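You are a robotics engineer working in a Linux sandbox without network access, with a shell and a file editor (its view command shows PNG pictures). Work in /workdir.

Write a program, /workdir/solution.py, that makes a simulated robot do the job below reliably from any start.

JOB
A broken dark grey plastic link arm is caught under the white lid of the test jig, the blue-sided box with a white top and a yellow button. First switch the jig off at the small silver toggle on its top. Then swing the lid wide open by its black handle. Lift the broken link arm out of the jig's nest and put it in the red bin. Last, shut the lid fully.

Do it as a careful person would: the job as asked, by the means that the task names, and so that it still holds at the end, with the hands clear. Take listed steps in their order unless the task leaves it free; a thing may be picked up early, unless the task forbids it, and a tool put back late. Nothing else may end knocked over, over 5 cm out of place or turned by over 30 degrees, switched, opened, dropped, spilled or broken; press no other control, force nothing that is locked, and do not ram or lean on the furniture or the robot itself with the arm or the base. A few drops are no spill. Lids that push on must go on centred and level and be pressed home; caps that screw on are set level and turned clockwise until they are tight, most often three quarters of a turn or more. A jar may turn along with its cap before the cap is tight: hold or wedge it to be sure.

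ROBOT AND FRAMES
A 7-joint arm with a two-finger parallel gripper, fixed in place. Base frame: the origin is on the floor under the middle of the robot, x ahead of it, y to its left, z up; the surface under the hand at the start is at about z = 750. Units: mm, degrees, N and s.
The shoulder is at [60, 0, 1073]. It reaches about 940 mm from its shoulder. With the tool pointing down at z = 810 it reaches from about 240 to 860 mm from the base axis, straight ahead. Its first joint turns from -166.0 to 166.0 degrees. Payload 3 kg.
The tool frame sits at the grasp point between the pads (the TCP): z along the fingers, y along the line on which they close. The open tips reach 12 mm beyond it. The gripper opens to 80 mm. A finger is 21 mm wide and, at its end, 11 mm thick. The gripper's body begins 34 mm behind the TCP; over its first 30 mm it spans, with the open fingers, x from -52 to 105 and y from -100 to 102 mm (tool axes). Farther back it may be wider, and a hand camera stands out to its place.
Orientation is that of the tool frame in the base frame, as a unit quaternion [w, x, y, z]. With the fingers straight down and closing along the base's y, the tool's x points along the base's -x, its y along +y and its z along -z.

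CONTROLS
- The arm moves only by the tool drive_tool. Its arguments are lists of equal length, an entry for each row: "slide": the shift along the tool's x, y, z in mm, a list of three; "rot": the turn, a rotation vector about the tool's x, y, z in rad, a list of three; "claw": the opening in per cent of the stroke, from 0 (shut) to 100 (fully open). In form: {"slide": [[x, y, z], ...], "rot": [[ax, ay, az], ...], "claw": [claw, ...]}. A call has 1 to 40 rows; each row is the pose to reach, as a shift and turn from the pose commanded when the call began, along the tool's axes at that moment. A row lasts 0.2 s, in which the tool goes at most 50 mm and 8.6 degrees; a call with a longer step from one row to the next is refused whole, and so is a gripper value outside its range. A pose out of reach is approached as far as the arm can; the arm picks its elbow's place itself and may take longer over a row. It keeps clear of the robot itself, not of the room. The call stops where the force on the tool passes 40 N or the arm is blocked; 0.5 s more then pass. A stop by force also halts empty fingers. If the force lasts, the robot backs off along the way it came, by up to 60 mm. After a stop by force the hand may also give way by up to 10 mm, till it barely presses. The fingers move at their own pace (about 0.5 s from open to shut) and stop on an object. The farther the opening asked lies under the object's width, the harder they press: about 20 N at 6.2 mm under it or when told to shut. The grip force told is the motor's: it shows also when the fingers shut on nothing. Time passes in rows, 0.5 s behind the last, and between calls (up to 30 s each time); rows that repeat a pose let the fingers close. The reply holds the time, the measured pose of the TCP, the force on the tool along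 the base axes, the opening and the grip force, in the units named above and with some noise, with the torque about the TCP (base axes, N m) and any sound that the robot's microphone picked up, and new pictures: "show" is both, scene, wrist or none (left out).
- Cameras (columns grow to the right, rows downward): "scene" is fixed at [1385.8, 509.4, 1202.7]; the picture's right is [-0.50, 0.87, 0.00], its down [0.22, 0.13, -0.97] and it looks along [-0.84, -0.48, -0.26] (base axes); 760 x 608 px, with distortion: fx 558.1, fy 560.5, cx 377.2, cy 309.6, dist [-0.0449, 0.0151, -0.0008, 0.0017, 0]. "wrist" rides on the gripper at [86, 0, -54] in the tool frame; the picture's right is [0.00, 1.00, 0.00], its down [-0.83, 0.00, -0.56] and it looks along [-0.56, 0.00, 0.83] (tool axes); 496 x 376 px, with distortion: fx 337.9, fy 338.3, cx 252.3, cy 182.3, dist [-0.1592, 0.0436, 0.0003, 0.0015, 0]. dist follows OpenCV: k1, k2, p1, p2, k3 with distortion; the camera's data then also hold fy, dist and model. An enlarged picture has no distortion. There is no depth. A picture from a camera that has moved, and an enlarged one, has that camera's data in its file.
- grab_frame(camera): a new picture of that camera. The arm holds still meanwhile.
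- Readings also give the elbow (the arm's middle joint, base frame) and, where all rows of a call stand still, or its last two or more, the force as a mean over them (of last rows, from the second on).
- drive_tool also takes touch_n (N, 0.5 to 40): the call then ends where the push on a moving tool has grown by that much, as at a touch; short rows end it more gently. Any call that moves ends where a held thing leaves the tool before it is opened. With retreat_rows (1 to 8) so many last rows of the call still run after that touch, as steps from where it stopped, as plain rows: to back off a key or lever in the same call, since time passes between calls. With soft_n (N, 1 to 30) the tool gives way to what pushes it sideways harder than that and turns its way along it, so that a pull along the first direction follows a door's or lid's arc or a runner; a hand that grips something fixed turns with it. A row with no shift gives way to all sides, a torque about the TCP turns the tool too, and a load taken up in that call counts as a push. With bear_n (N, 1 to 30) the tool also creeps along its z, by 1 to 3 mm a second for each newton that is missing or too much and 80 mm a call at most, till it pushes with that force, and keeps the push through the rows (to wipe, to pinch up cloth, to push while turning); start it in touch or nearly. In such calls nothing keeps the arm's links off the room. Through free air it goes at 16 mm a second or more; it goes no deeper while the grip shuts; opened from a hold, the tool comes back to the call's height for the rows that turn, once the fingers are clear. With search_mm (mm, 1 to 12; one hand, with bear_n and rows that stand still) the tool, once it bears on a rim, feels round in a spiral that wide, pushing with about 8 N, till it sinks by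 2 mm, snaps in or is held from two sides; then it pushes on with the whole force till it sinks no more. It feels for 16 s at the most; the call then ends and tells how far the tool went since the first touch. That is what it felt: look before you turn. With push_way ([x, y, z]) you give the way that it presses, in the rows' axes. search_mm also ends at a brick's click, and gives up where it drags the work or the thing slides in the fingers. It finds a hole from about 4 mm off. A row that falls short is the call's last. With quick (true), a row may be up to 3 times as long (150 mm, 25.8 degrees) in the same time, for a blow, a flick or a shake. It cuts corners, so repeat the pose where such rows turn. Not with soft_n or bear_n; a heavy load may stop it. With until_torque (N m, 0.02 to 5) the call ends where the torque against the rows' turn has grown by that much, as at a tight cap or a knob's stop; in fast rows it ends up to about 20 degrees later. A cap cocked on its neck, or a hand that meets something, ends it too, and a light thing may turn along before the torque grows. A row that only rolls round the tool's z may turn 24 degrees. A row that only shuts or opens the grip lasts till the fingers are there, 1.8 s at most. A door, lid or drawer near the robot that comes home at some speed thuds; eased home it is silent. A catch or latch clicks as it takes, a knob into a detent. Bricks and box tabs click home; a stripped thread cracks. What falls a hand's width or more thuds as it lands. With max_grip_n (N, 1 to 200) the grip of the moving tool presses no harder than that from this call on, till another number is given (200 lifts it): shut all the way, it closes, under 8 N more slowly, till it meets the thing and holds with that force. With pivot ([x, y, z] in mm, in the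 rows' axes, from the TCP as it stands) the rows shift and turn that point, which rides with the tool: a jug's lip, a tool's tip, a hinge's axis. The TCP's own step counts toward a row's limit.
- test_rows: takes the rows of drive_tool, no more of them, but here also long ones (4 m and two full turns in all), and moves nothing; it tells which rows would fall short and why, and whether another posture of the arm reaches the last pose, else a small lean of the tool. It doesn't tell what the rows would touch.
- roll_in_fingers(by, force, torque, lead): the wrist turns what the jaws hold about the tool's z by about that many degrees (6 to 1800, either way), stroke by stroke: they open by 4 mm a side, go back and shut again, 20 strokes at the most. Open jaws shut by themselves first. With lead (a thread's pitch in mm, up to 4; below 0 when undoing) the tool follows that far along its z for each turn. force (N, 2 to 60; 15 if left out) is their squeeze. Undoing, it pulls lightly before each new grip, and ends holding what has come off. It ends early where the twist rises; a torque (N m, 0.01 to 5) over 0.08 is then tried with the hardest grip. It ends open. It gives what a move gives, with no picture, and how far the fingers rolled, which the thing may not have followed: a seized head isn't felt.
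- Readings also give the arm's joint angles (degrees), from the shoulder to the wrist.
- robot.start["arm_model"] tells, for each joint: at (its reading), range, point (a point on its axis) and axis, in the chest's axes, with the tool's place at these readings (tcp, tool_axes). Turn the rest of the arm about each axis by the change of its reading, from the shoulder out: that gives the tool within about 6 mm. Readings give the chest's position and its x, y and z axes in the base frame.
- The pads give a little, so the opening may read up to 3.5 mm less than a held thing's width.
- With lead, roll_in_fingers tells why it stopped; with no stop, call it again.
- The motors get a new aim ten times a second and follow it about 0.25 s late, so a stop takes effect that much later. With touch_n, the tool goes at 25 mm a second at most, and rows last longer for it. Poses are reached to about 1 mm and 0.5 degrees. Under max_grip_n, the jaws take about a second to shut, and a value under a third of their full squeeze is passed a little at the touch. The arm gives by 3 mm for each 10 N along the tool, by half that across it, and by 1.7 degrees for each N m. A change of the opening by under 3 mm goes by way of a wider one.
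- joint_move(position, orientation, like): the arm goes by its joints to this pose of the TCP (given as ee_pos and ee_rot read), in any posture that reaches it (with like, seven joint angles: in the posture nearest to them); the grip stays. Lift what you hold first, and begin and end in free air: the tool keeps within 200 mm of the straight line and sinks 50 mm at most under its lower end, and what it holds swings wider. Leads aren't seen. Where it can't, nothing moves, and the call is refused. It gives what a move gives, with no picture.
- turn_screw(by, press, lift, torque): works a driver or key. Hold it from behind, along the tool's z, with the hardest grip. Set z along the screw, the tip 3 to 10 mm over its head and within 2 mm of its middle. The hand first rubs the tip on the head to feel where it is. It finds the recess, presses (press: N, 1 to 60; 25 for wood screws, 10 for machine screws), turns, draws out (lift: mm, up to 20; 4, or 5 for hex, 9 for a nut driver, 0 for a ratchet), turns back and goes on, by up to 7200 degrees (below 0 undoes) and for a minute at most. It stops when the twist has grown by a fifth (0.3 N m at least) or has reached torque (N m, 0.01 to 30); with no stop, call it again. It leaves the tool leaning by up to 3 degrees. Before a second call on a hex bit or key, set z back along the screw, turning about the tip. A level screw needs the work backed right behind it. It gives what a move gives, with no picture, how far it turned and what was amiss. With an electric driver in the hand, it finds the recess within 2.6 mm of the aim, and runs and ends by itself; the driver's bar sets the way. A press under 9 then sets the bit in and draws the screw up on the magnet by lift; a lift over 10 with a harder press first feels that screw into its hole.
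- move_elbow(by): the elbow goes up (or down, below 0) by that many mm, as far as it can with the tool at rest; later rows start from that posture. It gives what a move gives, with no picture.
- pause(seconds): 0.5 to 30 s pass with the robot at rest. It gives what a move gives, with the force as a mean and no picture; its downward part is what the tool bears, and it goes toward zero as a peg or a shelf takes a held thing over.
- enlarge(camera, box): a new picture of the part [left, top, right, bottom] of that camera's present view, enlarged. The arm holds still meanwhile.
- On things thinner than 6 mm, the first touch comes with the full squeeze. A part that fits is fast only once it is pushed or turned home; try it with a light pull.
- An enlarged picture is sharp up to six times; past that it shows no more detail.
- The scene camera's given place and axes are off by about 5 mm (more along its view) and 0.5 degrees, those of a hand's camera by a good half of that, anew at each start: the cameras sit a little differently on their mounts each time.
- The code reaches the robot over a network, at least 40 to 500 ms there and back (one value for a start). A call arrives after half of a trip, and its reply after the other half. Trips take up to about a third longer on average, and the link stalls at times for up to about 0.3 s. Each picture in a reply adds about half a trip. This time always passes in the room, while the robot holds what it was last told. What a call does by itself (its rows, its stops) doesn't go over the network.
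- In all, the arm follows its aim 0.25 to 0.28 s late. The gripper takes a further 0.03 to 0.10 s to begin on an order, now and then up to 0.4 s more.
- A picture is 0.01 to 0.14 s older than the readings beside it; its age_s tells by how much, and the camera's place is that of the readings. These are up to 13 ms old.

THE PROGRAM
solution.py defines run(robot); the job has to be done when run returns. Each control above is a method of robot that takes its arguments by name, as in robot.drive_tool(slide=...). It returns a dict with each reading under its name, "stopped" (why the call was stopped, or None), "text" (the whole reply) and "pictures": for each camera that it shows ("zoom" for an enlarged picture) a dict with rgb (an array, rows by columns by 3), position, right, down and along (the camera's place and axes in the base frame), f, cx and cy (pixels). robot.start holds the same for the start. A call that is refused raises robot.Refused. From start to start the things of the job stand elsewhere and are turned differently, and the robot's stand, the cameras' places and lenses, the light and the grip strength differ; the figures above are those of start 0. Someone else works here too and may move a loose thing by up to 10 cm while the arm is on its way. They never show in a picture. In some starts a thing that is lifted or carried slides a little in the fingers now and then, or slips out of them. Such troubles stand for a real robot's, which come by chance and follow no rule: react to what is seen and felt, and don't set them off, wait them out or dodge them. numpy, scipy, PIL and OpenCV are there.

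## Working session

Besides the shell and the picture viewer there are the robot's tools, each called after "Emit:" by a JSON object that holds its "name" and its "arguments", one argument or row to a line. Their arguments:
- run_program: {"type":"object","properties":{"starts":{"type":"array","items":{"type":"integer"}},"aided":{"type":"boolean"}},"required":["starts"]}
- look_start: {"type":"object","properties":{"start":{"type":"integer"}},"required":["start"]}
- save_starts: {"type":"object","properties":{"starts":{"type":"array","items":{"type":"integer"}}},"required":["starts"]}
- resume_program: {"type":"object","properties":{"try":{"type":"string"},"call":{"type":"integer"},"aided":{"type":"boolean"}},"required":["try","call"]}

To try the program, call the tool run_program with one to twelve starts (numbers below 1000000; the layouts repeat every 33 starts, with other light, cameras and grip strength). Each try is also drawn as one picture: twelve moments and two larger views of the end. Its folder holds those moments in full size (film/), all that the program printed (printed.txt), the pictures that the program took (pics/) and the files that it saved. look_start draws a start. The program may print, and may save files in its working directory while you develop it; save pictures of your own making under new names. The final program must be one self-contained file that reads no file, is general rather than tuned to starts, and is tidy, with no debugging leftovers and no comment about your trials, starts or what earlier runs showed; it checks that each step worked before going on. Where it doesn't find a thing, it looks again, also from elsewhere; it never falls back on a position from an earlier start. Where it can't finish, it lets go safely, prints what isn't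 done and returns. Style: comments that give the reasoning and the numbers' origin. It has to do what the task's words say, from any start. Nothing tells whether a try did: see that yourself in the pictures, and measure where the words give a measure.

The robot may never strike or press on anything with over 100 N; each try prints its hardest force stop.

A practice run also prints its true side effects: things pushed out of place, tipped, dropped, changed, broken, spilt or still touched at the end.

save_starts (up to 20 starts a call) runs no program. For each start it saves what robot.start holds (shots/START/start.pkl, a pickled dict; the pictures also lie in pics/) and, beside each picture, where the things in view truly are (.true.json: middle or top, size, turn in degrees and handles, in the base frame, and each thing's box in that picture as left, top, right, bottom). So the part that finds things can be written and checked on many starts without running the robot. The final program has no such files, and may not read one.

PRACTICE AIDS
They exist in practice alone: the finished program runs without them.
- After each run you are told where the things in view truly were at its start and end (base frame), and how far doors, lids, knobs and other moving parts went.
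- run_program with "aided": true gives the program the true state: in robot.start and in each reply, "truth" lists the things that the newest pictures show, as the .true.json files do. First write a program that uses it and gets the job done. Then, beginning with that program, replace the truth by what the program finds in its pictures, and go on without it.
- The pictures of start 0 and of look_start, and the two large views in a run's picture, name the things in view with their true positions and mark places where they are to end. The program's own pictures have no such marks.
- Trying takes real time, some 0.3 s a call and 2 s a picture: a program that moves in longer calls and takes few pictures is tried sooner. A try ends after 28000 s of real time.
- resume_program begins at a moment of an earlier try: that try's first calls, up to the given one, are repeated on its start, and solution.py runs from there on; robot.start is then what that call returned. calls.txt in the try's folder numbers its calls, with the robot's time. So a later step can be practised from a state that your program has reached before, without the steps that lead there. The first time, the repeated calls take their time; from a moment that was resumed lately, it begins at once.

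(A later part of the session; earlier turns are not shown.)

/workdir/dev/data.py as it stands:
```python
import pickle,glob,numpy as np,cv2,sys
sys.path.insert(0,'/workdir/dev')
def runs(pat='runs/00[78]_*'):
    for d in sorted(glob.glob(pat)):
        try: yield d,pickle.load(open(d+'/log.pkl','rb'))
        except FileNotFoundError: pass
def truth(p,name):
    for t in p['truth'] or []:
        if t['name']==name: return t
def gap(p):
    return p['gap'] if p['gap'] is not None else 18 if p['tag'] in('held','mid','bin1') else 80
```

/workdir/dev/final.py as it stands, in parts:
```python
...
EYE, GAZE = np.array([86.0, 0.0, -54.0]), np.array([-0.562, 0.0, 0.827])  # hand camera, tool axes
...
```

```bash
cd /workdir && sed -n 1,470p dev/final.py
```

```text
"""Switch the test jig off, open its lid, put the broken link arm in the red bin, shut the lid.

Everything is found with the hand camera, by fitting the known shapes of the jig, the bin and the
link to its pictures. Every step is checked by eye or by feel, and repeated if it did not work.
Units are mm, degrees and N; places are in the base frame unless a comment says otherwise.
"""
import collections
import itertools

import cv2
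import numpy as np
from scipy import ndimage, optimize
from scipy.spatial.transform import Rotation

X, Y, Z = np.eye(3)


class Unfinished(Exception):
    """A step cannot be done."""


class Slipped(Exception):
    """The link has left the fingers, somewhere on the way from the place since."""

    def __init__(self, since):
        super().__init__("the link has slipped")
        self.since = since


# ---------------------------------------------------------------- geometry

def turn(axis, degrees):
    return Rotation.from_rotvec(np.radians(degrees) * np.asarray(axis, float)).as_matrix()


def angle_between(rot_a, rot_b):
    return np.degrees(Rotation.from_matrix(rot_a.T @ rot_b).magnitude())


def heading(vector):
    return np.degrees(np.arctan2(vector[1], vector[0]))


def box_points(xs, ys, zs, spacing=1000.0):
    """A grid that fills a box; without a spacing, just its corners."""
    axes = [np.linspace(low, high, int((high - low) / spacing) + 2) for low, high in (xs, ys, zs)]
    return np.unique(list(itertools.product(*axes)), axis=0)


def within(points, area):
    (x0, x1), (y0, y1) = area
    return (x0 < points[..., 0]) & (points[..., 0] < x1) & (y0 < points[..., 1]) & (points[..., 1] < y1)


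class Frame:
    """The place of an upright thing. Calling it takes the thing's own points to the base frame."""

    def __init__(self, origin, yaw):
        self.origin, self.yaw, self.axes = np.array(origin, float), yaw, turn(Z, yaw)

    def __call__(self, points):
        return self.origin + np.asarray(points, float) @ self.axes.T

    def local(self, points):
        return (points - self.origin) @ self.axes


# ---------------------------------------------------------------- the robot and the things

# From the robot's description.
BENCH_Z = 750.0
SHOULDER = np.array([60.0, 0.0, 1073.0])
DOWN = np.diag([-1.0, 1.0, -1.0])  # fingers straight down, camera on the robot's side
EYE, GAZE = np.array([86.0, 0.0, -54.0]), np.array([-0.562, 0.0, 0.827])  # hand camera, tool axes
HAND = np.vstack([  # points on the hand's outline, tool axes
    box_points((-11, 11), (-42, 42), (-34, 12), 14),  # fingers, half open
    box_points((-25, 25), (-102, 102), (-34, -34), 12),  # palm
    box_points((-32, 32), (-102, 102), (-100, -100), 30),  # back of the body
    box_points((-53, -30), (-15, 15), (-86, -50), 30),  # block opposite the camera
    box_points((74, 108), (-14, 14), (-86, -52), 16),  # camera
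    box_points((30, 74), (0, 0), (-78, -78), 12)])  # its bracket
BODY = HAND[HAND[:, 2] <= -34]
FOLDED, REACH = 230.0, 716.0  # span of wrist_distance; the elbow's stops are at about 205 and 724

# The jig, as measured on it. The origin is on its white top under the middle of the hinge;
# x runs from the handle to the hinge and y along the hinge, away from the controls.
PLATE_Z = BENCH_Z + 35.0
PLATE = (-170, 5), (-135, 65)
DISPLAY = (-38, -13), (-130, -69)  # black, with READY in yellow while the jig is on
NEST = (-135, 25), (-55, 55)  # takes in the lid and the 10 mm rails round the nest
NEST_FLOOR = (-120, -21), (-42, 42)  # inside the rails, with 2 mm to spare
BUTTON, TOGGLE = np.array([-140.0, -103.0, 13.0]), np.array([-82.0, -103.0, 27.0])  # their tops
HINGE = np.array([0.0, 0.0, 15.0])
HANDLE = np.array([-108.7, 0.0, 31.4])  # middle of the 8 mm bar, from the hinge, lid shut
LID_LIP = np.array([-114.0, 0.0, 5.0])  # outer front edge of the 10 mm lid, likewise
KEEP_OFF = [(((x - 18, x + 18), (y - 18, y + 18)), z + 4) for x, y, z in (BUTTON, TOGGLE)]
KEEP_OFF += [(((-12, 70), (-55, 55)), 140)]  # the open lid

LINK = box_points((-48, 48), (-9.5, 9.5), (-8, 8))  # 96 x 19 x 16 mm
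LINK_SEEN = 11.0  # pictures see its outline about this far above what it lies on

# The bin is 150 x 235 x 125 mm with a low front wall. Its outline is that of four convex parts.
# The foot is taken smaller, since the glossy walls mirror the bench there and do not look red.
BIN_HEIGHT = 125.0
BIN_FLOOR = (-71, 71), (-113, 113)
BIN_PARTS = [np.vstack([box_points((-68, 68), (-109, 109), (0, 0)), box_points((-70, 70), (-115, 112), (66, 66))])]
BIN_PARTS += [np.vstack([box_points(xs, ys, (0, 0)) * 0.925, box_points(xs, ys, (BIN_HEIGHT, BIN_HEIGHT))])
              for xs, ys in (((-74, 74), (112, 116)), ((-74, -70), (-119, 116)), ((70, 74), (-119, 116)))]


def bearing(point):
    return heading(point - SHOULDER)


def around(azimuth, radius, z):
    """A point given by its bearing and distance from the shoulder's axis."""
    return SHOULDER * [1, 1, 0] + turn(Z, azimuth) @ [radius, 0, z]


def attitude(yaw, lean=0.0, toward=0.0):
    """The hand turned by yaw about the vertical, its fingers then leant toward a heading."""
    return turn(turn(Z, toward) @ Y, -lean) @ turn(Z, yaw) @ DOWN


def yaw_and_tilt(pos, rot):
    """Splits an attitude up again, with the yaw unwrapped into the span of the last joint."""
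    axis = np.cross(-Z, rot[:, 2])
    tilt = axis / max(np.linalg.norm(axis), 1e-9) * np.arccos(np.clip(-rot[2, 2], -1, 1))
    yaw = heading(-(Rotation.from_rotvec(-tilt).as_matrix() @ rot)[:, 0])
    return (yaw - bearing(pos) + 135.0) % 360.0 - 135.0 + bearing(pos), tilt


def wrist_distance(pos, rot):
    """From shoulder to wrist centre, which the arm model puts 207 mm behind the TCP and 88 aside."""
    to_shoulder = SHOULDER - (pos - 207.0 * rot[:, 2])
    along = to_shoulder @ rot[:, 2]
    return np.hypot(along, np.sqrt((to_shoulder ** 2).sum(-1) - along ** 2) - 88.0)


def view_pose(target, rot, distance):
    return target - rot @ (EYE + distance * GAZE), rot


def release_pose(bin_, link, clearance):
    """The pose that holds the link (points in tool axes) lowest in the bin, clear of the walls.

    The hand is wider than the bin and the bin is far off, so the fingers lean outward, and the
    camera, which that lean lifts only on the outer side, is turned to there.
    """
    outward, spots = bearing(bin_.origin), box_points((-60, 60), (-100, 100), (0, 0), 10.5)
    mouth = np.array([71, 104]) - clearance  # half the opening, less the lip at the back
    lowest, best = np.inf, None
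    for spin, lean, aside in itertools.product(range(110, 186, 15), (10, 20, 30, 40), (-30, 0, 30)):
        rot = attitude(outward + spin, lean, outward + aside)
        hand, held = HAND @ rot.T @ bin_.axes, link @ rot.T @ bin_.axes
        places = spots[(np.abs(spots[:, None, :2] + held[:, :2]) < mouth - 5).all((1, 2))]
        inside = (np.abs(places[:, None, :2] + hand[:, :2]) < mouth).all(2)
        height = (np.where(inside, 10, BIN_HEIGHT + 10) - hand[:, 2]).max(1, initial=0)
        height = np.maximum(height, 7 - held[:, 2].min())  # 3 mm over the 4 mm floor
        pos = bin_(places) + np.outer(height, Z)
        level = np.where(wrist_distance(pos, rot) < REACH - 10, height + held[:, 2].mean(), np.inf)
        if level.min(initial=np.inf) < lowest:
            lowest, best = level.min(), (pos[level.argmin()], rot)
    if best is None:
        raise Unfinished("the red bin is out of reach")
    return best


# ---------------------------------------------------------------- seeing

class View:
    """A picture of the hand camera. mount corrects its seat: a shift and a turn in its own axes."""

    def __init__(self, picture, mount, gap, held):
        self.rgb = picture["rgb"].astype(np.float32)
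        self.white = self.rgb.min(2)  # high only on what is both bright and colourless
        r, g, b = np.moveaxis(self.rgb, 2, 0)
        self.yellow = (b < 0.6 * g) & (g > 0.62 * r) & (g < 1.15 * r) & (r > 70)
        self.red = (r > 1.25 * np.maximum(g, b) + 3) & (g - b < 0.2 * (r - b))  # not brown or orange
        self.tall = ((r > g) & (r > 1.2 * b)) | (b > 1.3 * g)  # the colours of tray, stamp and bins
        self.focus = np.array([picture["f"], picture["fy"]])
        self.middle = np.array([picture["cx"], picture["cy"]])
        self.dist = np.array(picture["dist"], float)
        self.given = np.array(picture["position"]), np.array([picture[k] for k in ("right", "down", "along")])
        self.remount(mount)
        # The fingers and the link in them (its corners in tool axes) hide part of the picture.
        inner = gap / 2 - 4 if gap > 70 else 0
        finger = np.vstack([box_points((-14, 14), (inner, gap / 2 + 15), (16, 16)),
                            box_points((-16, 16), (inner, gap / 2 + 34), (-25, -25))])
        self.clear = np.ones(self.white.shape, np.uint8)
        for part in [finger, finger * [1, -1, 1]] + ([] if held is None else [1.25 * held]):
            corners = self.lens((part - EYE) @ np.array([Y, np.cross(GAZE, Y), GAZE]).T)
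            cv2.fillConvexPoly(self.clear, cv2.convexHull(corners.astype(np.int32)), 0)

    def remount(self, mount):
        place, axes = self.given
        self.place, self.axes = place + mount[:3] @ axes, turn(mount[3:], 1.0) @ axes

    def lens(self, local):
        x, y = np.moveaxis(local[..., :2] / np.maximum(local[..., 2:], 1e-3), -1, 0)
        k1, k2, p1, p2, k3 = self.dist
        r = np.minimum(x * x + y * y, 1.2)  # past the corners the polynomial may fold back
        gain = 1 + k1 * r + k2 * r ** 2 + k3 * r ** 3
        bent = [x * gain + 2 * p1 * x * y + p2 * (r + 2 * x * x), y * gain + p1 * (r + 2 * y * y) + 2 * p2 * x * y]
        return np.stack(bent, -1) * self.focus + self.middle

    def pixels(self, points):
        return self.lens((points - self.place) @ self.axes.T)

    def rays(self, pixels):
        """The pixels' directions in the camera's axes, scaled to a depth of 1."""
        matrix = np.vstack([np.c_[np.diag(self.focus), self.middle], Z])
        flat = cv2.undistortPoints(np.array(pixels, float).reshape(-1, 1, 2), matrix, self.dist)[:, 0]
        return np.c_[flat, np.ones(len(flat))]

    def at_height(self, pixels, z):
        rays = self.rays(pixels) @ self.axes
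        return self.place + rays * (z - self.place[2]) / rays[:, 2:]

    def sample(self, image, points):
        """The image's values where these points show; NaN where they do not."""
        where = np.moveaxis(self.pixels(points)[..., ::-1], -1, 0)
        return ndimage.map_coordinates(np.where(self.clear, image, np.nan), where, order=1, cval=np.nan)


def spot_jig(view):
    """Tries every yellow blob as the button, and turns the top's light and dark pattern round it."""
    grid = box_points((-185, 20), (-150, 80), (0, 0), 5.0)
    grid = grid[~within(grid, NEST)]
    light = within(grid, PLATE) & ~within(grid, DISPLAY) & (np.linalg.norm((grid - BUTTON)[:, :2], axis=1) > 12)
    _, _, stats, middles = cv2.connectedComponentsWithStats(view.yellow.astype(np.uint8))
    best, found = 0.6, None  # the jig correlates by about 0.8, other things by 0.4 at most
    for middle in middles[1:][stats[1:, cv2.CC_STAT_AREA] >= 25]:
        button = view.at_height(middle, PLATE_Z + BUTTON[2])[0]
        frames = [Frame(button - turn(Z, yaw) @ BUTTON, yaw) for yaw in range(-180, 180, 3)]
        for frame, seen in zip(frames, view.sample(view.white, np.array([f(grid) for f in frames]))):
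            shown = np.isfinite(seen)
            score = np.corrcoef(seen[shown], light[shown])[0, 1] if shown.mean() > 0.7 else 0.0
            if score > best:
                best, found = score, frame
    return found


def jig_edges():
    """Points on the edges of the white top and of the display, and their normals from light to dark."""
    points, normals = [], []
    for ((x0, x1), (y0, y1)), sign in ((PLATE, 1), (DISPLAY, -1)):
        xs, ys = (x0 + 4, x1 - 4), (y0 + 4, y1 - 4)
        for side, normal in ((((x0, x0), ys), -X), (((x1, x1), ys), X), ((xs, (y0, y0)), -Y), ((xs, (y1, y1)), Y)):
            line = box_points(*side, (0, 0), 4.0)
            line = line[~within(line, NEST)]
            points += list(line)
            normals += [sign * normal] * len(line)
    return np.array(points), np.array(normals)


def find_edges(view, jig, points, normals, reach):
    """Which of the edge points show within reach of where they should, and at which pixels."""
    steps = np.arange(-reach - 1, reach + 1.01, 0.2)
    profile = view.sample(view.white, jig(points[:, None] + steps[:, None] * normals[:, None]))
    fall, steps = np.nan_to_num(profile[:, :-10] - profile[:, 10:]), steps[5:-5]  # over 2 mm
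    peak = fall.max(1)
    weight = (np.abs(steps - steps[fall.argmax(1), None]) < 1.5) * np.maximum(fall - 0.6 * peak[:, None], 0) + 1e-9
    offset = weight @ steps / weight.sum(1)
    shown = np.isfinite(profile).all(1) & (peak > 0.2 * np.nan_to_num(profile).max())
    return shown, view.pixels(jig(points + offset[:, None] * normals)[shown])


def fit_jig(views, jig):
    """Fits the jig's place and the camera's seat together; returns both, or None if they fit badly.

    The camera is off by more than the handle allows. That error turns with the hand and the jig
    does not, so pictures from several sides tell the two apart.
    """
    points, normals = jig_edges()
    spread = np.array([1, 3, 3, 6, 0.3, 0.3, 0.3])  # of the top's height and, as stated, of the seat

    def place(state):
        for view in views:
            view.remount(state[4:])
        return Frame(state[:3], state[3])

    def misfit(state):
        frame = place(state)
        offsets = [(frame.local(view.at_height(pixels, state[2])) - points[shown]) * normals[shown]
                   for view, (shown, pixels) in zip(views, marks)]
        return np.vstack(offsets).sum(1)

    def cost(state):
        soft = 0.15 * reach  # larger misfits are other edges, and count less
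        return np.r_[soft * np.arcsinh(misfit(state) / soft) / 1.5, np.r_[state[2] - PLATE_Z, state[4:]] / spread]

    state = np.r_[jig.origin, jig.yaw, np.zeros(6)]
    for reach in (12.0, 5.0, 2.0):
        marks = [find_edges(view, place(state), points, normals, reach) for view in views]
        if min(shown.mean() for shown, _ in marks) < 0.3:
            return None
        state = optimize.least_squares(cost, state).x
    if (np.abs(misfit(state)) < 0.7).sum() < 0.6 * len(points) * len(views):
        return None
    return place(state), state[4:]


def display_is_dark(view, jig):
    """READY covers a good tenth of the display; the lettering is all that is bright in red there."""
    (x0, x1), (y0, y1) = DISPLAY
    inside = view.sample(view.rgb[..., 0], jig(box_points((x0 + 4, x1 - 4), (y0 + 4, y1 - 4), (0, 0), 1.0)))
    return np.isfinite(inside).all() and (inside > 0.45 * top_colour(view, jig)[0]).mean() < 0.02


def top_colour(view, jig):
    """The colour of the jig's white top, which gives the camera's colour cast."""
    points = jig(box_points((-120, -50), (-130, -65), (0, 0), 8.0))
    return np.array([np.nanmedian(view.sample(view.rgb[..., k], points)) for k in range(3)])


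def lid_angle(view, jig, upright):
    """The lid's angle, or None if it does not show.

    A low lid is measured by its handle, a black stripe on white. The handle of an upright one has
    a dark background, so there the lid's white end is used, with the dark gap and handle beside it.
    """
    angles = np.arange(60, 112, 0.25) if upright else np.arange(-6, 70, 0.25)
    swings = np.array([turn(Y, angle) for angle in angles])

    def line(point):
        return jig(HINGE + (swings @ point)[:, None] + np.outer(np.arange(-22, 23, 4), Y))

    def shade(points):
        return np.log(view.sample(view.white, points) + 20).mean(1)

    bar = line(HANDLE)
    if upright:
        end, inner, outer, gap = (shade(line(LID_LIP + offset * Z)) for offset in (-4, -0.7, 0.7, 5))
        score = 0.5 * (end - np.maximum(gap, shade(bar))) + inner - outer
    else:
        aside = np.cross(bar - view.place, jig.axes[:, 1])
        aside /= np.linalg.norm(aside, axis=2, keepdims=True)
        across = [shade(bar + offset * aside) for offset in (-5.5, -3, -1.5, 0, 1.5, 3, 5.5)]
        score = np.minimum(across[0], across[-1]) - np.mean(across[1:-1], 0)
    score = np.nan_to_num(score)
    return angles[score.argmax()] if score.max() > 0.5 else None  # log contrast; about 1 on the lid


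def beyond_bin(view, bin_, rays):
    """How many pixels outside the bin's outline these rays pass."""
    distances = []
    for part in BIN_PARTS:
        local = (bin_(part) - view.place) @ view.axes.T
        corners = local[:, :2] / np.maximum(local[:, 2:], 10.0)
        hull = corners[cv2.convexHull(corners.astype(np.float32), returnPoints=False)[:, 0]]
        normals = (np.roll(hull, -1, 0) - hull)[:, ::-1] * [1, -1]
        normals /= np.linalg.norm(normals, axis=1, keepdims=True)
        distances.append((rays[:, :2] @ normals.T - (hull * normals).sum(1)).max(1))
    return np.min(distances, 0) * view.focus[0]


def spot_bin(view, guess=None):
    """Fits the bin's outline to each large red patch, from all sides or from a guess of its place."""
    mask = cv2.morphologyEx(view.red * view.clear, cv2.MORPH_CLOSE, np.ones((5, 5), np.uint8))
    free = cv2.erode(view.clear, np.ones((9, 9), np.uint8), borderValue=0)  # off the border and fingers
    _, labels = cv2.connectedComponents(mask | (1 - view.clear))  # what the hand parts is one patch
    probes = np.argwhere(view.clear[::6, ::6])[:, ::-1] * 6
    best, found = 0.85, None  # overlap of outline and patch

    def place(state):
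        return Frame([state[0], state[1], BENCH_Z], state[2])

    for label in np.flatnonzero(np.bincount(labels[mask > 0]) > 2500):
        contours, _ = cv2.findContours(mask * (labels == label), cv2.RETR_EXTERNAL, cv2.CHAIN_APPROX_NONE)
        rim = np.vstack(contours)[::4, 0]
        rim = rim[free[rim[:, 1], rim[:, 0]] > 0]
        if len(rim) < 30:
            continue
        rays = view.rays(rim)
        patch = cv2.drawContours(np.zeros_like(mask), contours, -1, 1, -1)[probes[:, 1], probes[:, 0]] > 0
        x, y, _ = view.at_height(probes[patch], BENCH_Z + BIN_HEIGHT / 2).mean(0)
        # What a near picture leaves open, such as a shift along two long walls, stays as guessed.
        seeds = [[*guess.origin[:2], guess.yaw]] if guess else [[x, y, yaw] for yaw in range(0, 360, 45)]
        for seed in seeds:
            fit = optimize.least_squares(
                lambda state: np.r_[beyond_bin(view, place(state), rays), (state - seed) * (0.5 if guess else 0.0)],
                seed, loss="soft_l1", f_scale=2.0, max_nfev=25, xtol=1e-4)
            covered = beyond_bin(view, place(fit.x), view.rays(probes)) < 0
            overlap = (covered & patch).sum() / (covered | patch).sum()
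            if overlap > best:
                best, found = overlap, place(fit.x)
    return found


def link_likeness(view, white):
    """How well each pixel matches the link's bluish grey: once for a dim, once for a bright picture."""
    rgb = (view.rgb + 4) / (white / white[1])
    tint = np.log(rgb[..., [0, 2]] / rgb[..., 1:2]) - [-0.04, 0.08]  # its red and blue against green
    grey = np.exp(-0.5 * ((tint / [0.15, 0.12]) ** 2).sum(2)) * np.clip(rgb[..., 1] / 20 - 1, 0, 1)
    return [grey * np.clip((1.15 - rgb[..., 1] / limit) / 0.3, 0, 1) for limit in (95, 160)]


def link_scores(view, likeness, grid, step):
    """For each grid point: likeness of a link-sized bar there, less that of its flanks and ends."""
    def mean(seen, length, width, along=0.0, across=0.0):
        size = [2 * int(side / step / 2) + 1 for side in (length, width)]
        return np.roll(ndimage.uniform_filter(seen, size), (round(along / step), round(across / step)), (0, 1))

    scores = []
    for image in likeness:
        seen = np.nan_to_num(view.sample(image, grid))
        flanks = np.maximum(mean(seen, 94, 6, 0, 13), mean(seen, 94, 6, 0, -13))
        scores.append(mean(seen, 94, 15) - flanks - 0.15 * (mean(seen, 6, 15, 52) + mean(seen, 6, 15, -52)))
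    return np.max(scores, 0)


def spot_link(view, white, centre, radius, earlier=()):
    """The link's place on the level of centre, or None. What earlier views show too is another link."""
    likeness = {v: link_likeness(v, white) for v in (view, *earlier)}
    link = Frame(centre, 0.0)
    for reach, step, turns, others in ((radius, 2.5, range(-90, 90, 6), earlier), (6, 1.0, range(-5, 6), ())):
        span = np.arange(-reach - 56, reach + 56.1, step)
        cells = np.stack(np.meshgrid(span, span, 0.0, indexing="ij"), -1)[:, :, 0]
        near = np.linalg.norm(cells, axis=2) <= reach
        best, frames, link = 0.4, [Frame(link.origin, link.yaw + by) for by in turns], None  # a link gives 0.7
        for frame in frames:
            grid = frame(cells)
            score = link_scores(view, likeness[view], grid, step) * near
            for old in others if score.max() > best else ():
                score *= ndimage.maximum_filter(link_scores(old, likeness[old], grid, step), 7) < 0.3
            if score.max() > best:
                best, link = score.max(), Frame(grid.reshape(-1, 3)[score.argmax()], frame.yaw)
        if link is None:
            break
    return link


# ---------------------------------------------------------------- moving

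class Arm:
    """Moves in the base frame. Rows count from the commanded pose, which is not told, so it is kept here."""

    def __init__(self, robot):
        self.robot, self.reply, self.claw = robot, robot.start, 100.0
        self.pos, self.rot = self.measured()

    def measured(self):
        w, x, y, z = self.reply["ee_rot"]
        return np.array(self.reply["ee_pos"], float), Rotation.from_quat([x, y, z, w]).as_matrix()

    @property
    def gap(self):
        return self.reply["finger_gap"]

    @property
    def yaw(self):
        return yaw_and_tilt(self.pos, self.rot)[0]

    def upright(self, azimuth):
        """The nearest attitude with the fingers down that leaves the last joint room on this bearing."""
        return attitude(np.clip(self.yaw, azimuth, azimuth + 120))

    def follow(self, poses, opening=None, **guards):
        """Goes through the poses, one to a row; tells whether it got to the end."""
        if opening is not None:
            self.claw = opening / 0.8
        for first in range(0, len(poses), 40):
            part = poses[first:first + 40]
            self.reply = self.robot.drive_tool(
                slide=[(self.rot.T @ (p - self.pos)).tolist() for p, _ in part],
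                rot=[Rotation.from_matrix(self.rot.T @ r).as_rotvec().tolist() for _, r in part],
                claw=[self.claw] * len(part), **guards)
            pos, rot = self.measured()
            short = "out of reach" in self.reply["text"] and np.linalg.norm(pos - part[-1][0]) > 5
```

```bash
cd /workdir && sed -n 470,960p dev/final.py
```

```text
            short = "out of reach" in self.reply["text"] and np.linalg.norm(pos - part[-1][0]) > 5
            cut = self.reply["stopped"] or short
            self.pos, self.rot = nearest_on([(self.pos, self.rot)] + part, pos, rot) if cut else part[-1]
            # A loaded arm gives way; a free one stands where it is told, to 1 mm and 0.5 degrees.
            if np.linalg.norm(self.reply["wrist_force"]) < 3.0:
                if np.linalg.norm(pos - self.pos) > 2.5:
                    self.pos = pos
                if angle_between(rot, self.rot) > 1.0:
                    self.rot = rot
            if cut:
                return False
        return True

    def line(self, pos, rot=None, speed=150.0):
        """A straight way that starts and ends softly; at its fastest, 45 mm or 7.5 degrees a row."""
        rot = self.rot if rot is None else rot
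        (yaw0, tilt0), (yaw1, tilt1) = yaw_and_tilt(self.pos, self.rot), yaw_and_tilt(pos, rot)
        swing = abs(yaw1 - yaw0) + np.degrees(np.linalg.norm(tilt1 - tilt0))
        count = int(max(np.linalg.norm(pos - self.pos) / (0.2 * speed), swing / 5.0)) + 1
        t = np.arange(1, count + 1) / count
        return [(self.pos + s * (pos - self.pos),
                 Rotation.from_rotvec(tilt0 + s * (tilt1 - tilt0)).as_matrix() @ attitude(yaw0 + s * (yaw1 - yaw0)))
                for s in t * t * (3 - 2 * t)]

    def move(self, pos, rot=None, speed=150.0, opening=None):
        """A move through free air, with a last row to settle in."""
        way = self.line(pos, rot, speed)
        if not self.follow(way + way[-1:], opening):
            raise Unfinished("a move was cut short: " + (self.reply["stopped"] or "out of reach"))

    def feel(self, pos, force):
        """A slow move that ends at a touch; tells whether it got there."""
        return self.follow(self.line(pos, speed=20.0), touch_n=force)

    def fingers(self, opening, **guards):
        self.follow([(self.pos, self.rot)] * 2, opening, **guards)

    def withdraw(self, distance):
        self.follow(self.line(self.pos - distance * self.rot[:, 2], speed=50.0))

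    def rise(self, z):
        self.move(np.array([*self.pos[:2], max(z, self.pos[2])]), speed=100.0)

    def raise_elbow(self):
        """The elbow drifts sideways on long ways, toward the joints' limits and the bench."""
        self.reply = self.robot.move_elbow(by=150)


def nearest_on(way, pos, rot):
    """The pose on a way of poses that is nearest to this one: a stopped call's aim lies there."""
    fine = [(p0 + share * (p1 - p0), r0 @ turn(Rotation.from_matrix(r0.T @ r1).as_rotvec(degrees=True), share))
            for (p0, r0), (p1, r1) in zip(way, way[1:]) for share in np.linspace(0, 1, 25)]
    return min(fine, key=lambda pose: np.linalg.norm(pose[0] - pos) + 100 * np.linalg.norm(pose[1] - rot))


# ---------------------------------------------------------------- the job

SIDEWAYS = attitude(90)  # in the jig's frame: fingers close along its x, camera over the controls
CLEAR_Z = 985.0  # a TCP this high takes the link over the bins, and the hand over the open lid

Grasp = collections.namedtuple("Grasp", "cost way skew pos rot opening held")


class Job:
    def __init__(self, robot):
        self.robot, self.arm = robot, Arm(robot)
        self.mount = np.zeros(6)
        self.jig = self.bin = self.white = self.view = None
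        self.earlier = []  # views of the bench from before the link was taken out
        self.lid = 0.0  # its angle, as last seen or felt
        self.held = None  # the link's corners in tool axes, while it is in the fingers
        self.tried, self.blocked = [], []  # ways of grasping used so far; skews at which the palm met something

    # ---- looking

    def look(self, *pose):
        if pose:
            self.arm.move(*pose, opening=80 if self.held is None else None)
        picture = self.robot.grab_frame(camera="wrist")["pictures"]["wrist"]
        self.view = View(picture, self.mount, self.arm.gap, self.held)
        return self.view

    def look_at_jig(self, point, rot, distance):
        return self.look(*view_pose(self.jig(point), self.jig.axes @ rot, distance))

    def look_down(self, target, distance):
        """Looks from straight above or nearly so (the camera squints by 34 degrees), turning least."""
        yaws = sorted(bearing(target) + np.array([0, 80, 160]), key=lambda yaw: abs(yaw - self.arm.yaw))
        for lean, yaw in itertools.product((34, 42, 25, 50), yaws):
            pose = view_pose(target, attitude(yaw, lean, yaw + 180), distance)
            if 260 < wrist_distance(*pose) < REACH - 10:
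                return self.look(*pose)
        return None

    def survey(self):
        """Sweeps the bench for the jig and the bin; if need be again, wider and from elsewhere."""
        sweep = [(azimuth, 420, 5) for azimuth in (-42, -5, 30)]
        sweep += [(azimuth, 340, -10) for azimuth in (65, 100, 65, 30, -5, -42, -78, -110)]
        for azimuth, radius, lean in sweep:
            view = self.look(around(azimuth, radius, 1150), attitude(azimuth, lean, azimuth))
            self.earlier.append(view)
            self.jig = self.jig or spot_jig(view)
            if len(self.earlier) >= 3:
                self.bin = self.bin or self.confirm_bin()
                if self.jig and self.bin:
                    return self.measure_jig()
        raise Unfinished("the red bin was not found" if self.jig else "the jig was not found")

    def confirm_bin(self):
        """A bin at a picture's edge is placed badly, so it is looked at again in the middle of one."""
        rough = spot_bin(self.earlier[-1]) or spot_bin(self.earlier[-2])
        if rough is None:
            return None
        outward = bearing(rough.origin)
        self.earlier.append(self.look(*view_pose(rough([0, 0, 60]), attitude(outward, 5, outward), 400)))
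        return spot_bin(self.earlier[-1])

    def measure_jig(self):
        middle = [-82, -35, 0]
        self.travel(self.jig.origin)
        for distance in (290, 340, 260):
            views = [self.look_at_jig(middle, attitude(yaw, lean, yaw + 180), distance)
                     for yaw, lean in ((-40, 12), (25, 12), (90, 20))]
            fitted = fit_jig(views, spot_jig(views[1]) or self.jig)
            if fitted:
                self.jig, self.mount = fitted
                self.white = top_colour(views[-1], self.jig)
                for view in self.earlier:
                    view.remount(self.mount)
                self.lid = lid_angle(views[1], self.jig, upright=False) or 0.0
                return
        raise Unfinished("the jig could not be measured")

    def travel(self, goal):
        """Goes most of the way toward a thing, high up and inside the tall things at the back."""
        azimuth = (bearing(self.arm.pos) + 2 * bearing(goal)) / 3
        self.arm.move(around(azimuth, 480, 1060), self.arm.upright(azimuth))
        self.arm.raise_elbow()

    def look_at_lid(self):
        """Measures the lid: a low one from the front, an upright one from above."""
        expected = self.lid > 60
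        for distance, upright in itertools.product((250, 300), (expected, not expected)):
            if upright:
                view = self.look_at_jig([-40, 20, 60], turn(X, -25) @ SIDEWAYS, distance)
            else:
                view = self.look_at_jig([-82, -35, 0], DOWN, distance + 40)
            angle = lid_angle(view, self.jig, upright)
            if angle is not None:
                self.lid = angle
                return view
        raise Unfinished("the lid's handle was not found")

    # ---- the toggle

    def switch_off(self):
        """Pushes the toggle's tip from ON to OFF with the shut fingers, till the display is dark."""
        arm = self.arm
        # Leant so that the fingers' sloping side stays off the lever, and the palm off button and lid.
        rot = self.jig.axes @ turn(X, -7) @ turn(Y, -17) @ SIDEWAYS

        def at(x, z):
            return self.jig([TOGGLE[0] + x, TOGGLE[1] - 2, z])

        for force in (6, 9, 12):
            arm.move(at(38, 75), rot, opening=0)
            if arm.feel(at(38, 27), 5):
                # The tip rises as the lever comes upright. It then snaps over and is followed to its stop.
                way = zip((34, 30, 26, 23, 20, 17, 14, 11), (27, 27, 27, 28, 29, 29.5, 30, 30))
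                if arm.follow([(at(x, z), rot) for x, z in way], touch_n=15):
                    arm.follow([(at(x, 29.5), rot) for x in range(10, -2, -1)], touch_n=force)
                arm.move(arm.pos + self.jig.axes @ [8, 0, 4])
            arm.rise(self.jig.origin[2] + 110)
            if display_is_dark(self.look_at_jig([-82, -35, 0], turn(X, -20) @ SIDEWAYS, 290), self.jig):
                return
        raise Unfinished("the display is still lit")

    # ---- the lid

    def handle_pose(self, angle, wide, lean, shallow=0.0):
        """The hand on the handle. The round bar rolls between the pads, so the hand stays near upright:
        it tips only so far as to stand along the open lid, and leans along the bar to gain reach."""
        share = angle / wide
        rot = self.jig.axes @ turn(Y, (wide - 88) * share) @ turn(X, -20 - (lean - 20) * share) @ SIDEWAYS
        # The bar lies 7 mm behind the fingertips, which keeps these off the lid.
        return self.jig(HINGE + turn(Y, angle) @ (HANDLE + 5 * Y)) - (5 + shallow) * rot[:, 2], rot

    def widest(self):
        """The widest lid angle in reach, 2 degrees short of the stop at best, and the lean it takes."""
        for wide, lean in ((103, 25), (103, 30), (103, 35), (101, 37), (99, 39), (97, 40), (95, 40), (92, 40)):
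            if wrist_distance(*self.handle_pose(wide, wide, lean)) < REACH:
                return wide, lean
        raise Unfinished("the open lid would be out of reach")

    def grip_handle(self):
        """Takes the handle lightly; returns how much shallower than meant, or None if it missed."""
        arm = self.arm
        pos, rot = self.handle_pose(self.lid, *self.widest())
        arm.move(pos - 45 * rot[:, 2], rot, opening=20)
        deep = arm.feel(pos, 4)
        arm.fingers(0, max_grip_n=10)
        if not deep and arm.gap > 5:
            # An open finger meets an upright lid's edge. Now centred on the bar, it can pass nearly shut.
            arm.fingers(11.5)
            arm.feel(pos + 0.7 * self.jig.axes[:, 0], 4)
            arm.fingers(0)
        if 5 < arm.gap < 12:
            return float(np.clip((pos - arm.pos) @ rot[:, 2], 0, 8))
        arm.fingers(20)
        arm.withdraw(50)
        return None

    def swing(self, goal, shallow, step, force):
        """Leads the gripped handle along its arc, up to the goal or to a push of this force."""
        angles = np.linspace(self.lid, goal, int(abs(goal - self.lid) / step) + 2)[1:]
        done = self.arm.follow([self.handle_pose(a, *self.widest(), shallow) for a in angles], touch_n=force)
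        pos, rot = self.arm.measured()
        x, _, z = self.jig.local(pos + (5 + shallow) * rot[:, 2]) - HINGE
        self.lid = heading([-x, z]) - heading([-HANDLE[0], HANDLE[2]])
        return done

    def release_handle(self):
        self.arm.fingers(11.5 if self.lid > 60 else 22)  # opened wider, a finger would push an upright lid
        self.arm.withdraw(50)

    def open_lid(self):
        for _ in range(4):
            shallow = self.grip_handle()
            if shallow is not None:
                self.swing(self.widest()[0], shallow, step=2.5, force=20)
                self.release_handle()
            self.look_at_lid()
            if self.lid > 88:
                return
        raise Unfinished(f"the lid stands at {self.lid:.0f} degrees")

    def shut_lid(self):
        self.travel(self.jig.origin)
        self.look_at_lid()
        for _ in range(4):
            shallow = self.grip_handle()
            if shallow is not None:
                if self.lid < 5 or self.swing(4, shallow, step=2.5, force=20):
                    # Eased home and aimed past shut, so that the stop ends the move. Friction may end it early.
                    for _ in range(3):
                        if self.swing(-5, shallow, step=0.5, force=6) or self.lid < 1:
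                            break
                self.release_handle()
            view = self.look_at_lid()
            if self.lid < 1.5:
                if not display_is_dark(view, self.jig):
                    raise Unfinished("the display is lit again")
                return
        raise Unfinished(f"the lid stands at {self.lid:.0f} degrees")

    # ---- the link

    def bin_link(self):
        arm, nest = self.arm, self.jig([-77, 0, LINK_SEEN])
        link = spot_link(self.look(), self.white, nest, 70) or self.search_link(nest)
        for _ in range(8):
            if link is None or within(self.bin.local(link.origin), BIN_FLOOR):
                break
            if not self.pick_link(link):
                link = self.search_link(link.origin)
                continue
            try:
                self.carry_link()
                self.lay_link_in_bin()
                link = spot_link(self.look(), self.white, self.bin([0, 0, 4 + LINK_SEEN]), 130, self.earlier)
                since = arm.pos
            except Slipped as slip:
                link, since, self.held = None, slip.since, None
                arm.fingers(20)  # till they are opened, the loss would end the next move too
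            lost = arm.pos
            link = link or self.search_link(lost, (lost + since) / 2, since)
            if link is None and within(self.bin.local(lost), BIN_FLOOR):
                print("The link left the fingers over the bin and lies nowhere round it, so it is hidden inside.")
                return
        if link is None:
            raise Unfinished("the link was not found")
        if not within(self.bin.local(link.origin), BIN_FLOOR):
            raise Unfinished("the link could not be brought to the bin")

    def search_link(self, *places):
        """Looks for the link at these places, then round the first, and measures it from straight above."""
        self.arm.rise(CLEAR_Z)
        done = []
        for place in [*places, *(places[0] + 180 * way for way in (-Y, X, Y, -X))]:
            target = np.array([*place[:2], BENCH_Z + LINK_SEEN])
            if any(np.linalg.norm(target - old) < 100 for old in done):
                continue
            done.append(target)
            view = self.look_down(target, 390)
            for raised in (False, True) if view else ():
                lift = (self.jig.origin[2] - BENCH_Z) * Z
                link = spot_link(view, self.white, target + raised * lift, 260, self.earlier)
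                on_jig = link and within(self.jig.local(link.origin), PLATE)
                if link and (on_jig or not raised):
                    centre = np.array([*link.origin[:2], target[2]]) + on_jig * lift
                    close = self.look_down(centre, 310)
                    link = close and spot_link(close, self.white, centre, 50, self.earlier)
                    if link:
                        return link
        return None

    def grasps(self, link):
        """Ways to take the link across its width, each with a cost for how awkward it is.

        Taken at one end with leaning fingers, it will hang down into the bin. Closing fingers turn it
        into line from up to 50 degrees askew, so the wide palm can be turned away from tall things.
        """
        ways = enumerate(((31, 30), (28, 15), (0, 0), (-28, -30)))  # mm off its middle, and the lean
        for (way, (offset, lean)), end, skew in itertools.product(ways, (0, 180), (0, 25, -25, 50, -50)):
            yaw = link.yaw + end + skew
            rot = attitude(yaw, lean, yaw)
            # The fingers' lowest corner stays 2 mm over what the link lies on, and they open to 10 mm
            # beyond each side of it, as their 21 mm wide pads meet it.
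            lift = (np.abs(rot[2]) @ [10.5, 0, 12] + 2 - LINK_SEEN) * Z
            opening = (19 + 21 * abs(np.sin(np.radians(skew)))) / np.cos(np.radians(skew)) + 20
            pos = link.origin + turn(Z, link.yaw + end) @ [-offset, 0, 0] + lift
            cost = way + abs(skew) / 15 + 3 * self.tried.count(way) + 4 * self.blocked.count(skew)
            held = ((LINK + [offset, 0, 8 - LINK_SEEN]) @ turn(Z, yaw).T - lift) @ rot
            yield Grasp(cost + self.hindrance(pos, rot, opening), way, skew, pos, rot, opening, held)

    def hindrance(self, pos, rot, opening):
        """What speaks against coming down to this pose; infinite where the hand must not or cannot."""
        stretch = wrist_distance(pos + np.outer([0, 50, 100, 150], Z), rot)
        twist = yaw_and_tilt(pos, rot)[0] - bearing(pos)  # the last joint allows -119 to 209
        fingers = box_points((-10.5, 10.5), (-opening / 2 - 11, opening / 2 + 11), (-10, 12), 3)
        hand, body, fingers = (self.jig.local(pos + points @ rot.T) for points in (HAND, BODY, fingers))
        floor = np.where(within(body, PLATE), 0.0, BENCH_Z - PLATE_Z)
        if (stretch.min() < FOLDED or stretch.max() > REACH or not -105 < twist < 195
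                or (body[:, 2] < floor + 20).any()  # the scale is 18 mm high
                or any((within(hand, area) & (hand[:, 2] < top)).any() for area, top in KEEP_OFF)):
            return np.inf
        cost = max(FOLDED + 60 - stretch.min(), 0) / 10
        if within(self.jig.local(pos), PLATE):
            return cost + 5 * (within(fingers, NEST) & ~within(fingers, NEST_FLOOR) & (fingers[:, 2] < 10)).any()
        low = self.jig(body[body[:, 2] < floor + BIN_HEIGHT + 5])
        return cost + 3 * np.sqrt(np.nansum(self.view.sample(self.view.tall, low)))

    def pick_link(self, link):
        """Comes down by touch, as the link may lie on something, and tells by the gap whether it has it."""
        arm, grasp = self.arm, min(self.grasps(link), key=lambda grasp: grasp.cost)
        if grasp.cost == np.inf:
            raise Unfinished("the link lies where the hand cannot take it")
        arm.move(np.array([*grasp.pos[:2], 940.0]), grasp.rot, opening=grasp.opening)
        if not arm.feel(grasp.pos, 4):
            arm.move(arm.pos + 1.5 * Z)
        if arm.pos[2] > grasp.pos[2] + 30:
            self.blocked.append(grasp.skew)
            return False
        self.tried.append(grasp.way)
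        arm.fingers(0, max_grip_n=200)
        if not 12 < arm.gap < 27:  # 16 or 19 mm, or 25 over its corners, less what the pads give
            arm.fingers(grasp.opening)
            return False
        self.held = grasp.held
        return True

    def holding(self, action, *args, **more):
        """Runs a move with the link in the fingers, and notices if it is gone."""
        since = self.arm.pos
        try:
            return action(*args, **more)
        finally:
            if self.arm.gap < 10:
                raise Slipped(since)

    def carry_link(self):
        """Carries the link along the free front of the bench, where it could be picked up again, and no
        higher than it must to pass the tray (103 mm high). Past the tray the hand turns for the bin."""
        arm, goal = self.arm, bearing(self.bin.origin)
        self.holding(arm.move, arm.pos + 60 * Z, speed=60.0)
        if within(self.jig.local(arm.pos), PLATE):
            self.holding(arm.move, self.jig([-285, 0, 135]), self.jig.axes @ DOWN)
        else:
            self.holding(arm.rise, 920.0)
        remaining = goal - bearing(arm.pos)
        if abs(remaining) > 35:
            azimuth = goal - 25 * np.sign(remaining)
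            self.holding(arm.move, around(azimuth, 340, 920), arm.upright(azimuth))
        radius = np.linalg.norm((arm.pos - SHOULDER)[:2]) if abs(remaining) < 15 else 0.0
        self.holding(arm.move, around(goal, max(radius, 400.0), CLEAR_Z), attitude(goal + 150))

    def lay_link_in_bin(self):
        arm = self.arm
        for distance, clearance in ((380, 10), (430, 15), (340, 20), (400, 25)):
            pos, rot = release_pose(self.bin, self.held, clearance)
            self.holding(arm.move, np.array([*pos[:2], CLEAR_Z]), rot)
            seen = spot_bin(self.look(), self.bin)
            if not seen or np.linalg.norm(seen.origin - self.bin.origin) > 15:
                # It has been moved meanwhile, or shows badly from here.
                view = self.holding(self.look_down, self.bin([0, 0, 60]), distance)
                seen = view and spot_bin(view)
                if not seen:
                    continue
            self.bin = seen
            pos, rot = release_pose(self.bin, self.held, clearance)
            if angle_between(rot, arm.rot) > 25:
                self.holding(arm.move, np.array([*pos[:2], CLEAR_Z]), rot)
            lowest = (np.vstack([self.held, HAND]) @ rot[2]).min()
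            self.holding(arm.move, np.array([*pos[:2], BENCH_Z + BIN_HEIGHT + 20 - lowest]), rot)
            # A link that has slid in the fingers meets something early. Well under the rim, that will do.
            if self.holding(arm.feel, pos, 4) or arm.pos[2] + (self.held @ rot[2]).min() < BENCH_Z + BIN_HEIGHT - 30:
                arm.fingers(40)
                self.held = None
                arm.rise(CLEAR_Z)
                arm.fingers(80)
                return
            self.holding(arm.rise, CLEAR_Z)
        raise Unfinished("the link could not be lowered into the bin")

    # ---- giving up

    def let_go(self):
        """Sets down what is held on the free front of the bench, opens, and draws the hand clear."""
        arm = self.arm
        if self.held is not None and arm.gap > 10:
            arm.rise(CLEAR_Z)
            arm.move(around(bearing(arm.pos), 325, CLEAR_Z), attitude(bearing(arm.pos)))
            arm.feel(np.array([*arm.pos[:2], BENCH_Z + 14]), 4)
        arm.fingers(min(arm.gap + 4, 80))
        arm.withdraw(50)
        arm.rise(CLEAR_Z)


def run(robot):
    job = Job(robot)
    steps = [("find the jig and the red bin", job.survey), ("switch the jig off", job.switch_off),
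             ("open the lid", job.open_lid), ("put the link in the red bin", job.bin_link),
             ("shut the lid", job.shut_lid)]
    for index, (_, step) in enumerate(steps):
        try:
            step()
        except Exception as trouble:  # whatever it is, the hand must not be left on anything
            print(f"Stopped: {trouble}. Not done: {', '.join(name for name, _ in steps[index:])}.")
            try:
                job.let_go()
            except (Unfinished, robot.Refused) as further:
                print(f"The hand could not be drawn clear: {further}.")
            return
    print("Done: the jig is off, the link is in the red bin and the lid is shut.")
```

```bash
cd /workdir && cat dev/log.py dev/wrap.py dev/drop.py dev/t_bin3.py dev/t_grasp.py; ls runs/014_start23 runs/014_start23/pics | head -60
```

```text
import pickle
KEYS=('clock','ee_','wrist_','finger_gap','grip_force','joint','elbow','chest','mean force','stopped in')
class Logged:
    """development wrapper: logs calls, pictures and (when aided) the truth"""
    def __init__(s,r): s.r=r; s.start=r.start; s.Refused=r.Refused; s.pics=[]; s.out=open('calls_log.txt','w'); s.tag=''; s.truth={}; s.gap=80
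    def __getattr__(s,name):
        def call(**kw):
            L=getattr(s.r,name)(**kw)
            if 'finger_gap' in L: s.gap=L['finger_gap']
            if 'ee_pos' in L and name not in('grab_frame','enlarge','test_rows'):
                extra={k:v for k,v in kw.items() if k not in('slide','rot','claw')}
                print(L['clock'],s.tag,len(kw.get('slide',[])),extra or '',L['ee_pos'],'F',L['wrist_force'],'gap',L['finger_gap'],L['grip_force'],'j',[round(j) for j in L['joint angles']],(L['stopped'] or '')[:110],[l for l in L['text'].split('\n') if not l.startswith(KEYS)] or '',file=s.out,flush=True)
            if name=='test_rows': print('  test',L['text'][:160],file=s.out,flush=True)
            for c,p in L.get('pictures',{}).items():
                s.pics.append(dict(tag=s.tag,cam=c,pic=p,truth=L.get('truth'),ee_pos=L.get('ee_pos'),ee_rot=L.get('ee_rot'),gap=s.gap))
                print('  picture',len(s.pics)-1,s.tag,c,[(t['name'][-6:],t.get('now',t['centre']),t.get('yaw',''),t.get('tilt','')) for t in L.get('truth') or [] if t['name'] in('tester lid','pad tester switch','broken link arm','reject bin')],file=s.out,flush=True)
            for t in L.get('truth') or []: s.truth[t['name']]=t
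            return L
        return call
    def save(s): pickle.dump(dict(start=s.start,pics=s.pics),open('log.pkl','wb'))


# ---- development wrapper
import traceback
_run=run
def _trace(cls,names):
    for n in names:
        def make(f,n):
            def g(self,*a,**k):
                r=self.robot; old=r.tag; r.tag=n
                try:
                    out=f(self,*a,**k)
                    if n not in('look_down',): print('  #',n,'->',_fmt(out),'lid',round(self.lid,1),'jig',_fmt(self.jig),'bin',_fmt(self.bin),file=r.out,flush=True)
                    return out
                except Exception as e:
                    if not isinstance(e,(Unfinished,Slipped)): traceback.print_exc()
                    print('  # raise',n,repr(e),file=r.out,flush=True)
                    if n in('carry_link','lay_link_in_bin'): print('raise',n,repr(e),self.arm.pos.round(),self.arm.reply['clock'])
                    raise
                finally: r.tag=old
            return g
        setattr(cls,n,make(getattr(cls,n),n))
def _fmt(o):
    return (o.origin.round(1).tolist(),round(float(o.yaw),1)) if isinstance(o,Frame) else '' if isinstance(o,View) else o
_trace(Job,'survey confirm_bin measure_jig look_at_lid switch_off grip_handle swing open_lid shut_lid bin_link search_link pick_link carry_link lay_link_in_bin let_go'.split())
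def run(robot):
    r=Logged(robot)
    try: _run(r)
    finally: r.save()


# ---- development: lets the link go at a chosen row of the carry, to exercise the recovery
_K={'k':None,'n':0,'job':None}
_init=Job.__init__
def _i(self,robot):
    _init(self,robot); _K['job']=self
    seed=int(robot.start['pictures']['wrist']['rgb'].astype(np.int64).sum())
    _K['k']=list(KS[seed%len(KS)]); print('drop rows',_K['k'])
Job.__init__=_i
_ga=Logged.__getattr__
def _g(s,name):
    f=_ga(s,name)
    if name!='drive_tool': return f
    def call(**kw):
        job=_K['job']
        if job and job.held is not None and _K['k'] and kw['claw'][0]==0:
            n=len(kw['claw']); i=_K['k'][0]-_K['n']
            if i<n-3 or i<0:
                i=max(i,0); kw['claw']=[40.0 if i<=j<i+2 else 0.0 for j in range(n)]
                print('dropped at row',_K['k'].pop(0),'of call',s.tag,n,i); _K['n']=0
            else: _K['n']+=n
        return f(**kw)
    return call
Logged.__getattr__=_g
import sys,pickle,glob,numpy as np,time
sys.path.insert(0,'/workdir/dev')
from final import *
from data import truth
np.set_printoptions(precision=1,suppress=True,linewidth=200)
for d in sorted(glob.glob(sys.argv[1])):
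    L=pickle.load(open(d+'/log.pkl','rb')); P=L['pics']; out=[]; guess=None; n=0
    for i,p in enumerate(P):
        T=truth(p,'reject bin')
        if p['tag'] in('confirm_bin','lay_link_in_bin') and n<4:
            held=None; n+=1
            if p['tag']=='lay_link_in_bin':
                t=truth(p,'broken link arm'); w,x,y,z=p['ee_rot']; R=Rotation.from_quat([x,y,z,w]).as_matrix()
                c=(np.array(t['centre'])-p['ee_pos'])@R; held=LINK@turn(Y,np.degrees(np.arctan2(c[2],-c[0])) if np.hypot(c[0],c[2])>15 else 0).T+c
            v=View(p['pic'],np.zeros(6),p['gap'],held); t0=time.time()
            high=p['ee_pos'][2]>1020
            b=spot_bin(v,None if high else guess)
            if p['tag']=='confirm_bin': guess=b
            out.append(f"{i}{'H' if high else 'L'} "+(f"{(b.origin-T['centre'])[:2]} {(b.yaw-T['yaw']+180)%360-180:.1f}" if b else 'NONE'))
    print(d[5:],' | '.join(out))
import sys,pickle,glob,numpy as np,cv2
sys.path.insert(0,'/workdir/dev')
from final import *
from data import truth
from mont import mont
ims=[]
for d in sorted(glob.glob(sys.argv[1])):
    L=pickle.load(open(d+'/log.pkl','rb')); P=L['pics']
    lid=[truth(p,'tester lid') for p in P if truth(p,'tester lid')][0]
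    class R: start=L['start']
    job=Job(R); job.jig=Frame([lid['centre'][0]+60,lid['centre'][1],785],0)
    for i,p in enumerate(P):
        t=truth(p,'broken link arm')
        last=i+1==len(P) or P[i+1]['tag']!=p['tag']
        if t and (p['tag']=='search_link' and last or p['tag']=='bin_link' and i<10) and t['centre'][0]<740:
            c=t['centre']; link=Frame([c[0],c[1],796 if c[2]>785 else 761],t['yaw'])
            job.view=v=View(p['pic'],np.zeros(6),80,None)
            G=[(float(g.cost),(g.way,g.skew),g.pos,g.rot) for g in sorted(job.grasps(link),key=lambda g:g[0]) if g.cost<1e9]
            print(d[5:],i,c,t['yaw'],len(G),[(round(g[0],1),g[1],round(yaw_and_tilt(g[2],g[3])[0]),round(np.degrees(np.arcsin(g[3][2,0]))),round(wrist_distance(g[2]+100*Z,g[3]))) for g in G[:3]])
            if p['tag']=='search_link' and G:
                im=v.rgb.astype(np.uint8)[...,::-1].copy(); im[v.tall]=im[v.tall]//2+np.uint8([0,127,127])
                for q in v.pixels(G[0][2]+HAND@G[0][3].T): cv2.circle(im,tuple(int(a) for a in q),2,(0,0,255),-1)
                ims.append(im)
mont(ims[:12],cols=4,w=400)
runs/014_start23:
calls.txt
calls_log.txt
film
film.png
log.pkl
pics
printed.txt
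solution.py

runs/014_start23/pics:
000_scene.json
000_scene.png
000_wrist.json
000_wrist.png
002_wrist.json
002_wrist.png
005_wrist.json
005_wrist.png
007_wrist.json
007_wrist.png
010_wrist.json
010_wrist.png
015_wrist.json
015_wrist.png
018_wrist.json
018_wrist.png
020_wrist.json
020_wrist.png
031_wrist.json
031_wrist.png
042_wrist.json
042_wrist.png
043_wrist.json
043_wrist.png
056_wrist.json
056_wrist.png
059_wrist.json
059_wrist.png
062_wrist.json
062_wrist.png
065_wrist.json
065_wrist.png
073_wrist.json
073_wrist.png
075_wrist.json
075_wrist.png
083_wrist.json
083_wrist.png
086_wrist.json
086_wrist.png
093_wrist.json
093_wrist.png
096_wrist.json
096_wrist.png
103_wrist.json
103_wrist.png
106_wrist.json
106_wrist.png
113_wrist.json
```

```bash
cd /workdir && python3 - <<'E'
import re
s=open('dev/t_bin3.py').read()
s=s.replace("""t=truth(p,'broken link arm'); w,x,y,z=p['ee_rot']; R=Rotation.from_quat([x,y,z,w]).as_matrix()
                c=(np.array(t['centre'])-p['ee_pos'])@R; held""","""t=truth(p,'broken link arm')
                if not t or p['gap']>30: continue
                c=(np.array(t['centre'])-pos)@R; held""")
s=s.replace("            held=None; n+=1\n","""            held=None; n+=1
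            q=p['pic']; C=np.array([q[k] for k in('right','down','along')]); R=C.T@np.array([Y,np.cross(GAZE,Y),GAZE]); pos=np.array(q['position'])-R@EYE
""")
s=s.replace("p['ee_pos'][2]>1020","pos[2]>1020")
open('dev/t_bin3.py','w').write(s)
E
time python3 dev/t_bin3.py 'runs/01[1-4]_*'
```

```text
011_start10 3H [ 4.4 -0.3] -0.1 | 10L [-2.   8.2] -0.4
011_start11 3H [3.7 2.1] 0.0 | 10L [-3.5  4.6] -1.2
011_start13 3H [-0.9  2.9] 0.1 | 10L [ 1.4 -1.1] 0.4
011_start6 3H [ 3.6 -4.8] 0.2 | 10L [-0.   4.2] -0.2
011_start7 3H [ 1.3 -2.1] 0.4 | 10L [-1.6  1.7] 0.6
011_start9 3H [-2.8 -2.1] 0.2 | 10L [5.5 1.3] -1.3
012_start14 3H [ 3.1 -0.1] -0.0
012_start15 3H [ 4.9 -2.7] 0.7 | 12L [-1.  -0.1] 0.7
012_start16 3H [-5.7  1.6] -0.1 | 12L [6.4 1.2] 0.3
012_start17 3H [ 0.8 -1. ] 0.5 | 12L [ 2.6 -0.3] -0.6
013_start18 3H [ 0.1 -1.7] 0.3 | 12L [3.4 0.3] 0.4
013_start19 3H [2.5 1.5] -0.3
013_start20 3H [4.5 0.8] -0.5 | 13L [-2.7  3.9] -1.0
013_start21 3H [-3.4  1.9] -0.5 | 13L [ 7.3 -5.8] -0.7
013_start22 3H [-1.9  1.1] 0.2
013_start23 3H [1.1 0. ] -0.1
014_start19 3H [2.6 1.6] -0.4 | 16L [0.5 3.2] -0.4
014_start23 3H [1.2 0.1] -0.1
014_start24 3H [ 2.  -0.2] 0.6 | 15L [-1.6  0.8] 0.2
014_start25 3H [-2.5 -0.1] 0.6
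014_start26 3H [ 0.  -2.6] 0.3
014_start27 3H [-2.4  1.8] -0.2 | 12L [ 0.7 -3.3] 0.9 | 13H [1.8 1.1] 0.2 | 14L [ 0.7 -3.5] 1.0
014_start28 3H [-0.1  1.4] 0.1 | 14L [0.8 0.2] -0.4
014_start29 3H [ 9.6 -0.5] -0.1 | 12L [-5.7  9.1] -0.7
real	0m12.629s
user	0m12.560s
sys	0m0.267s
```

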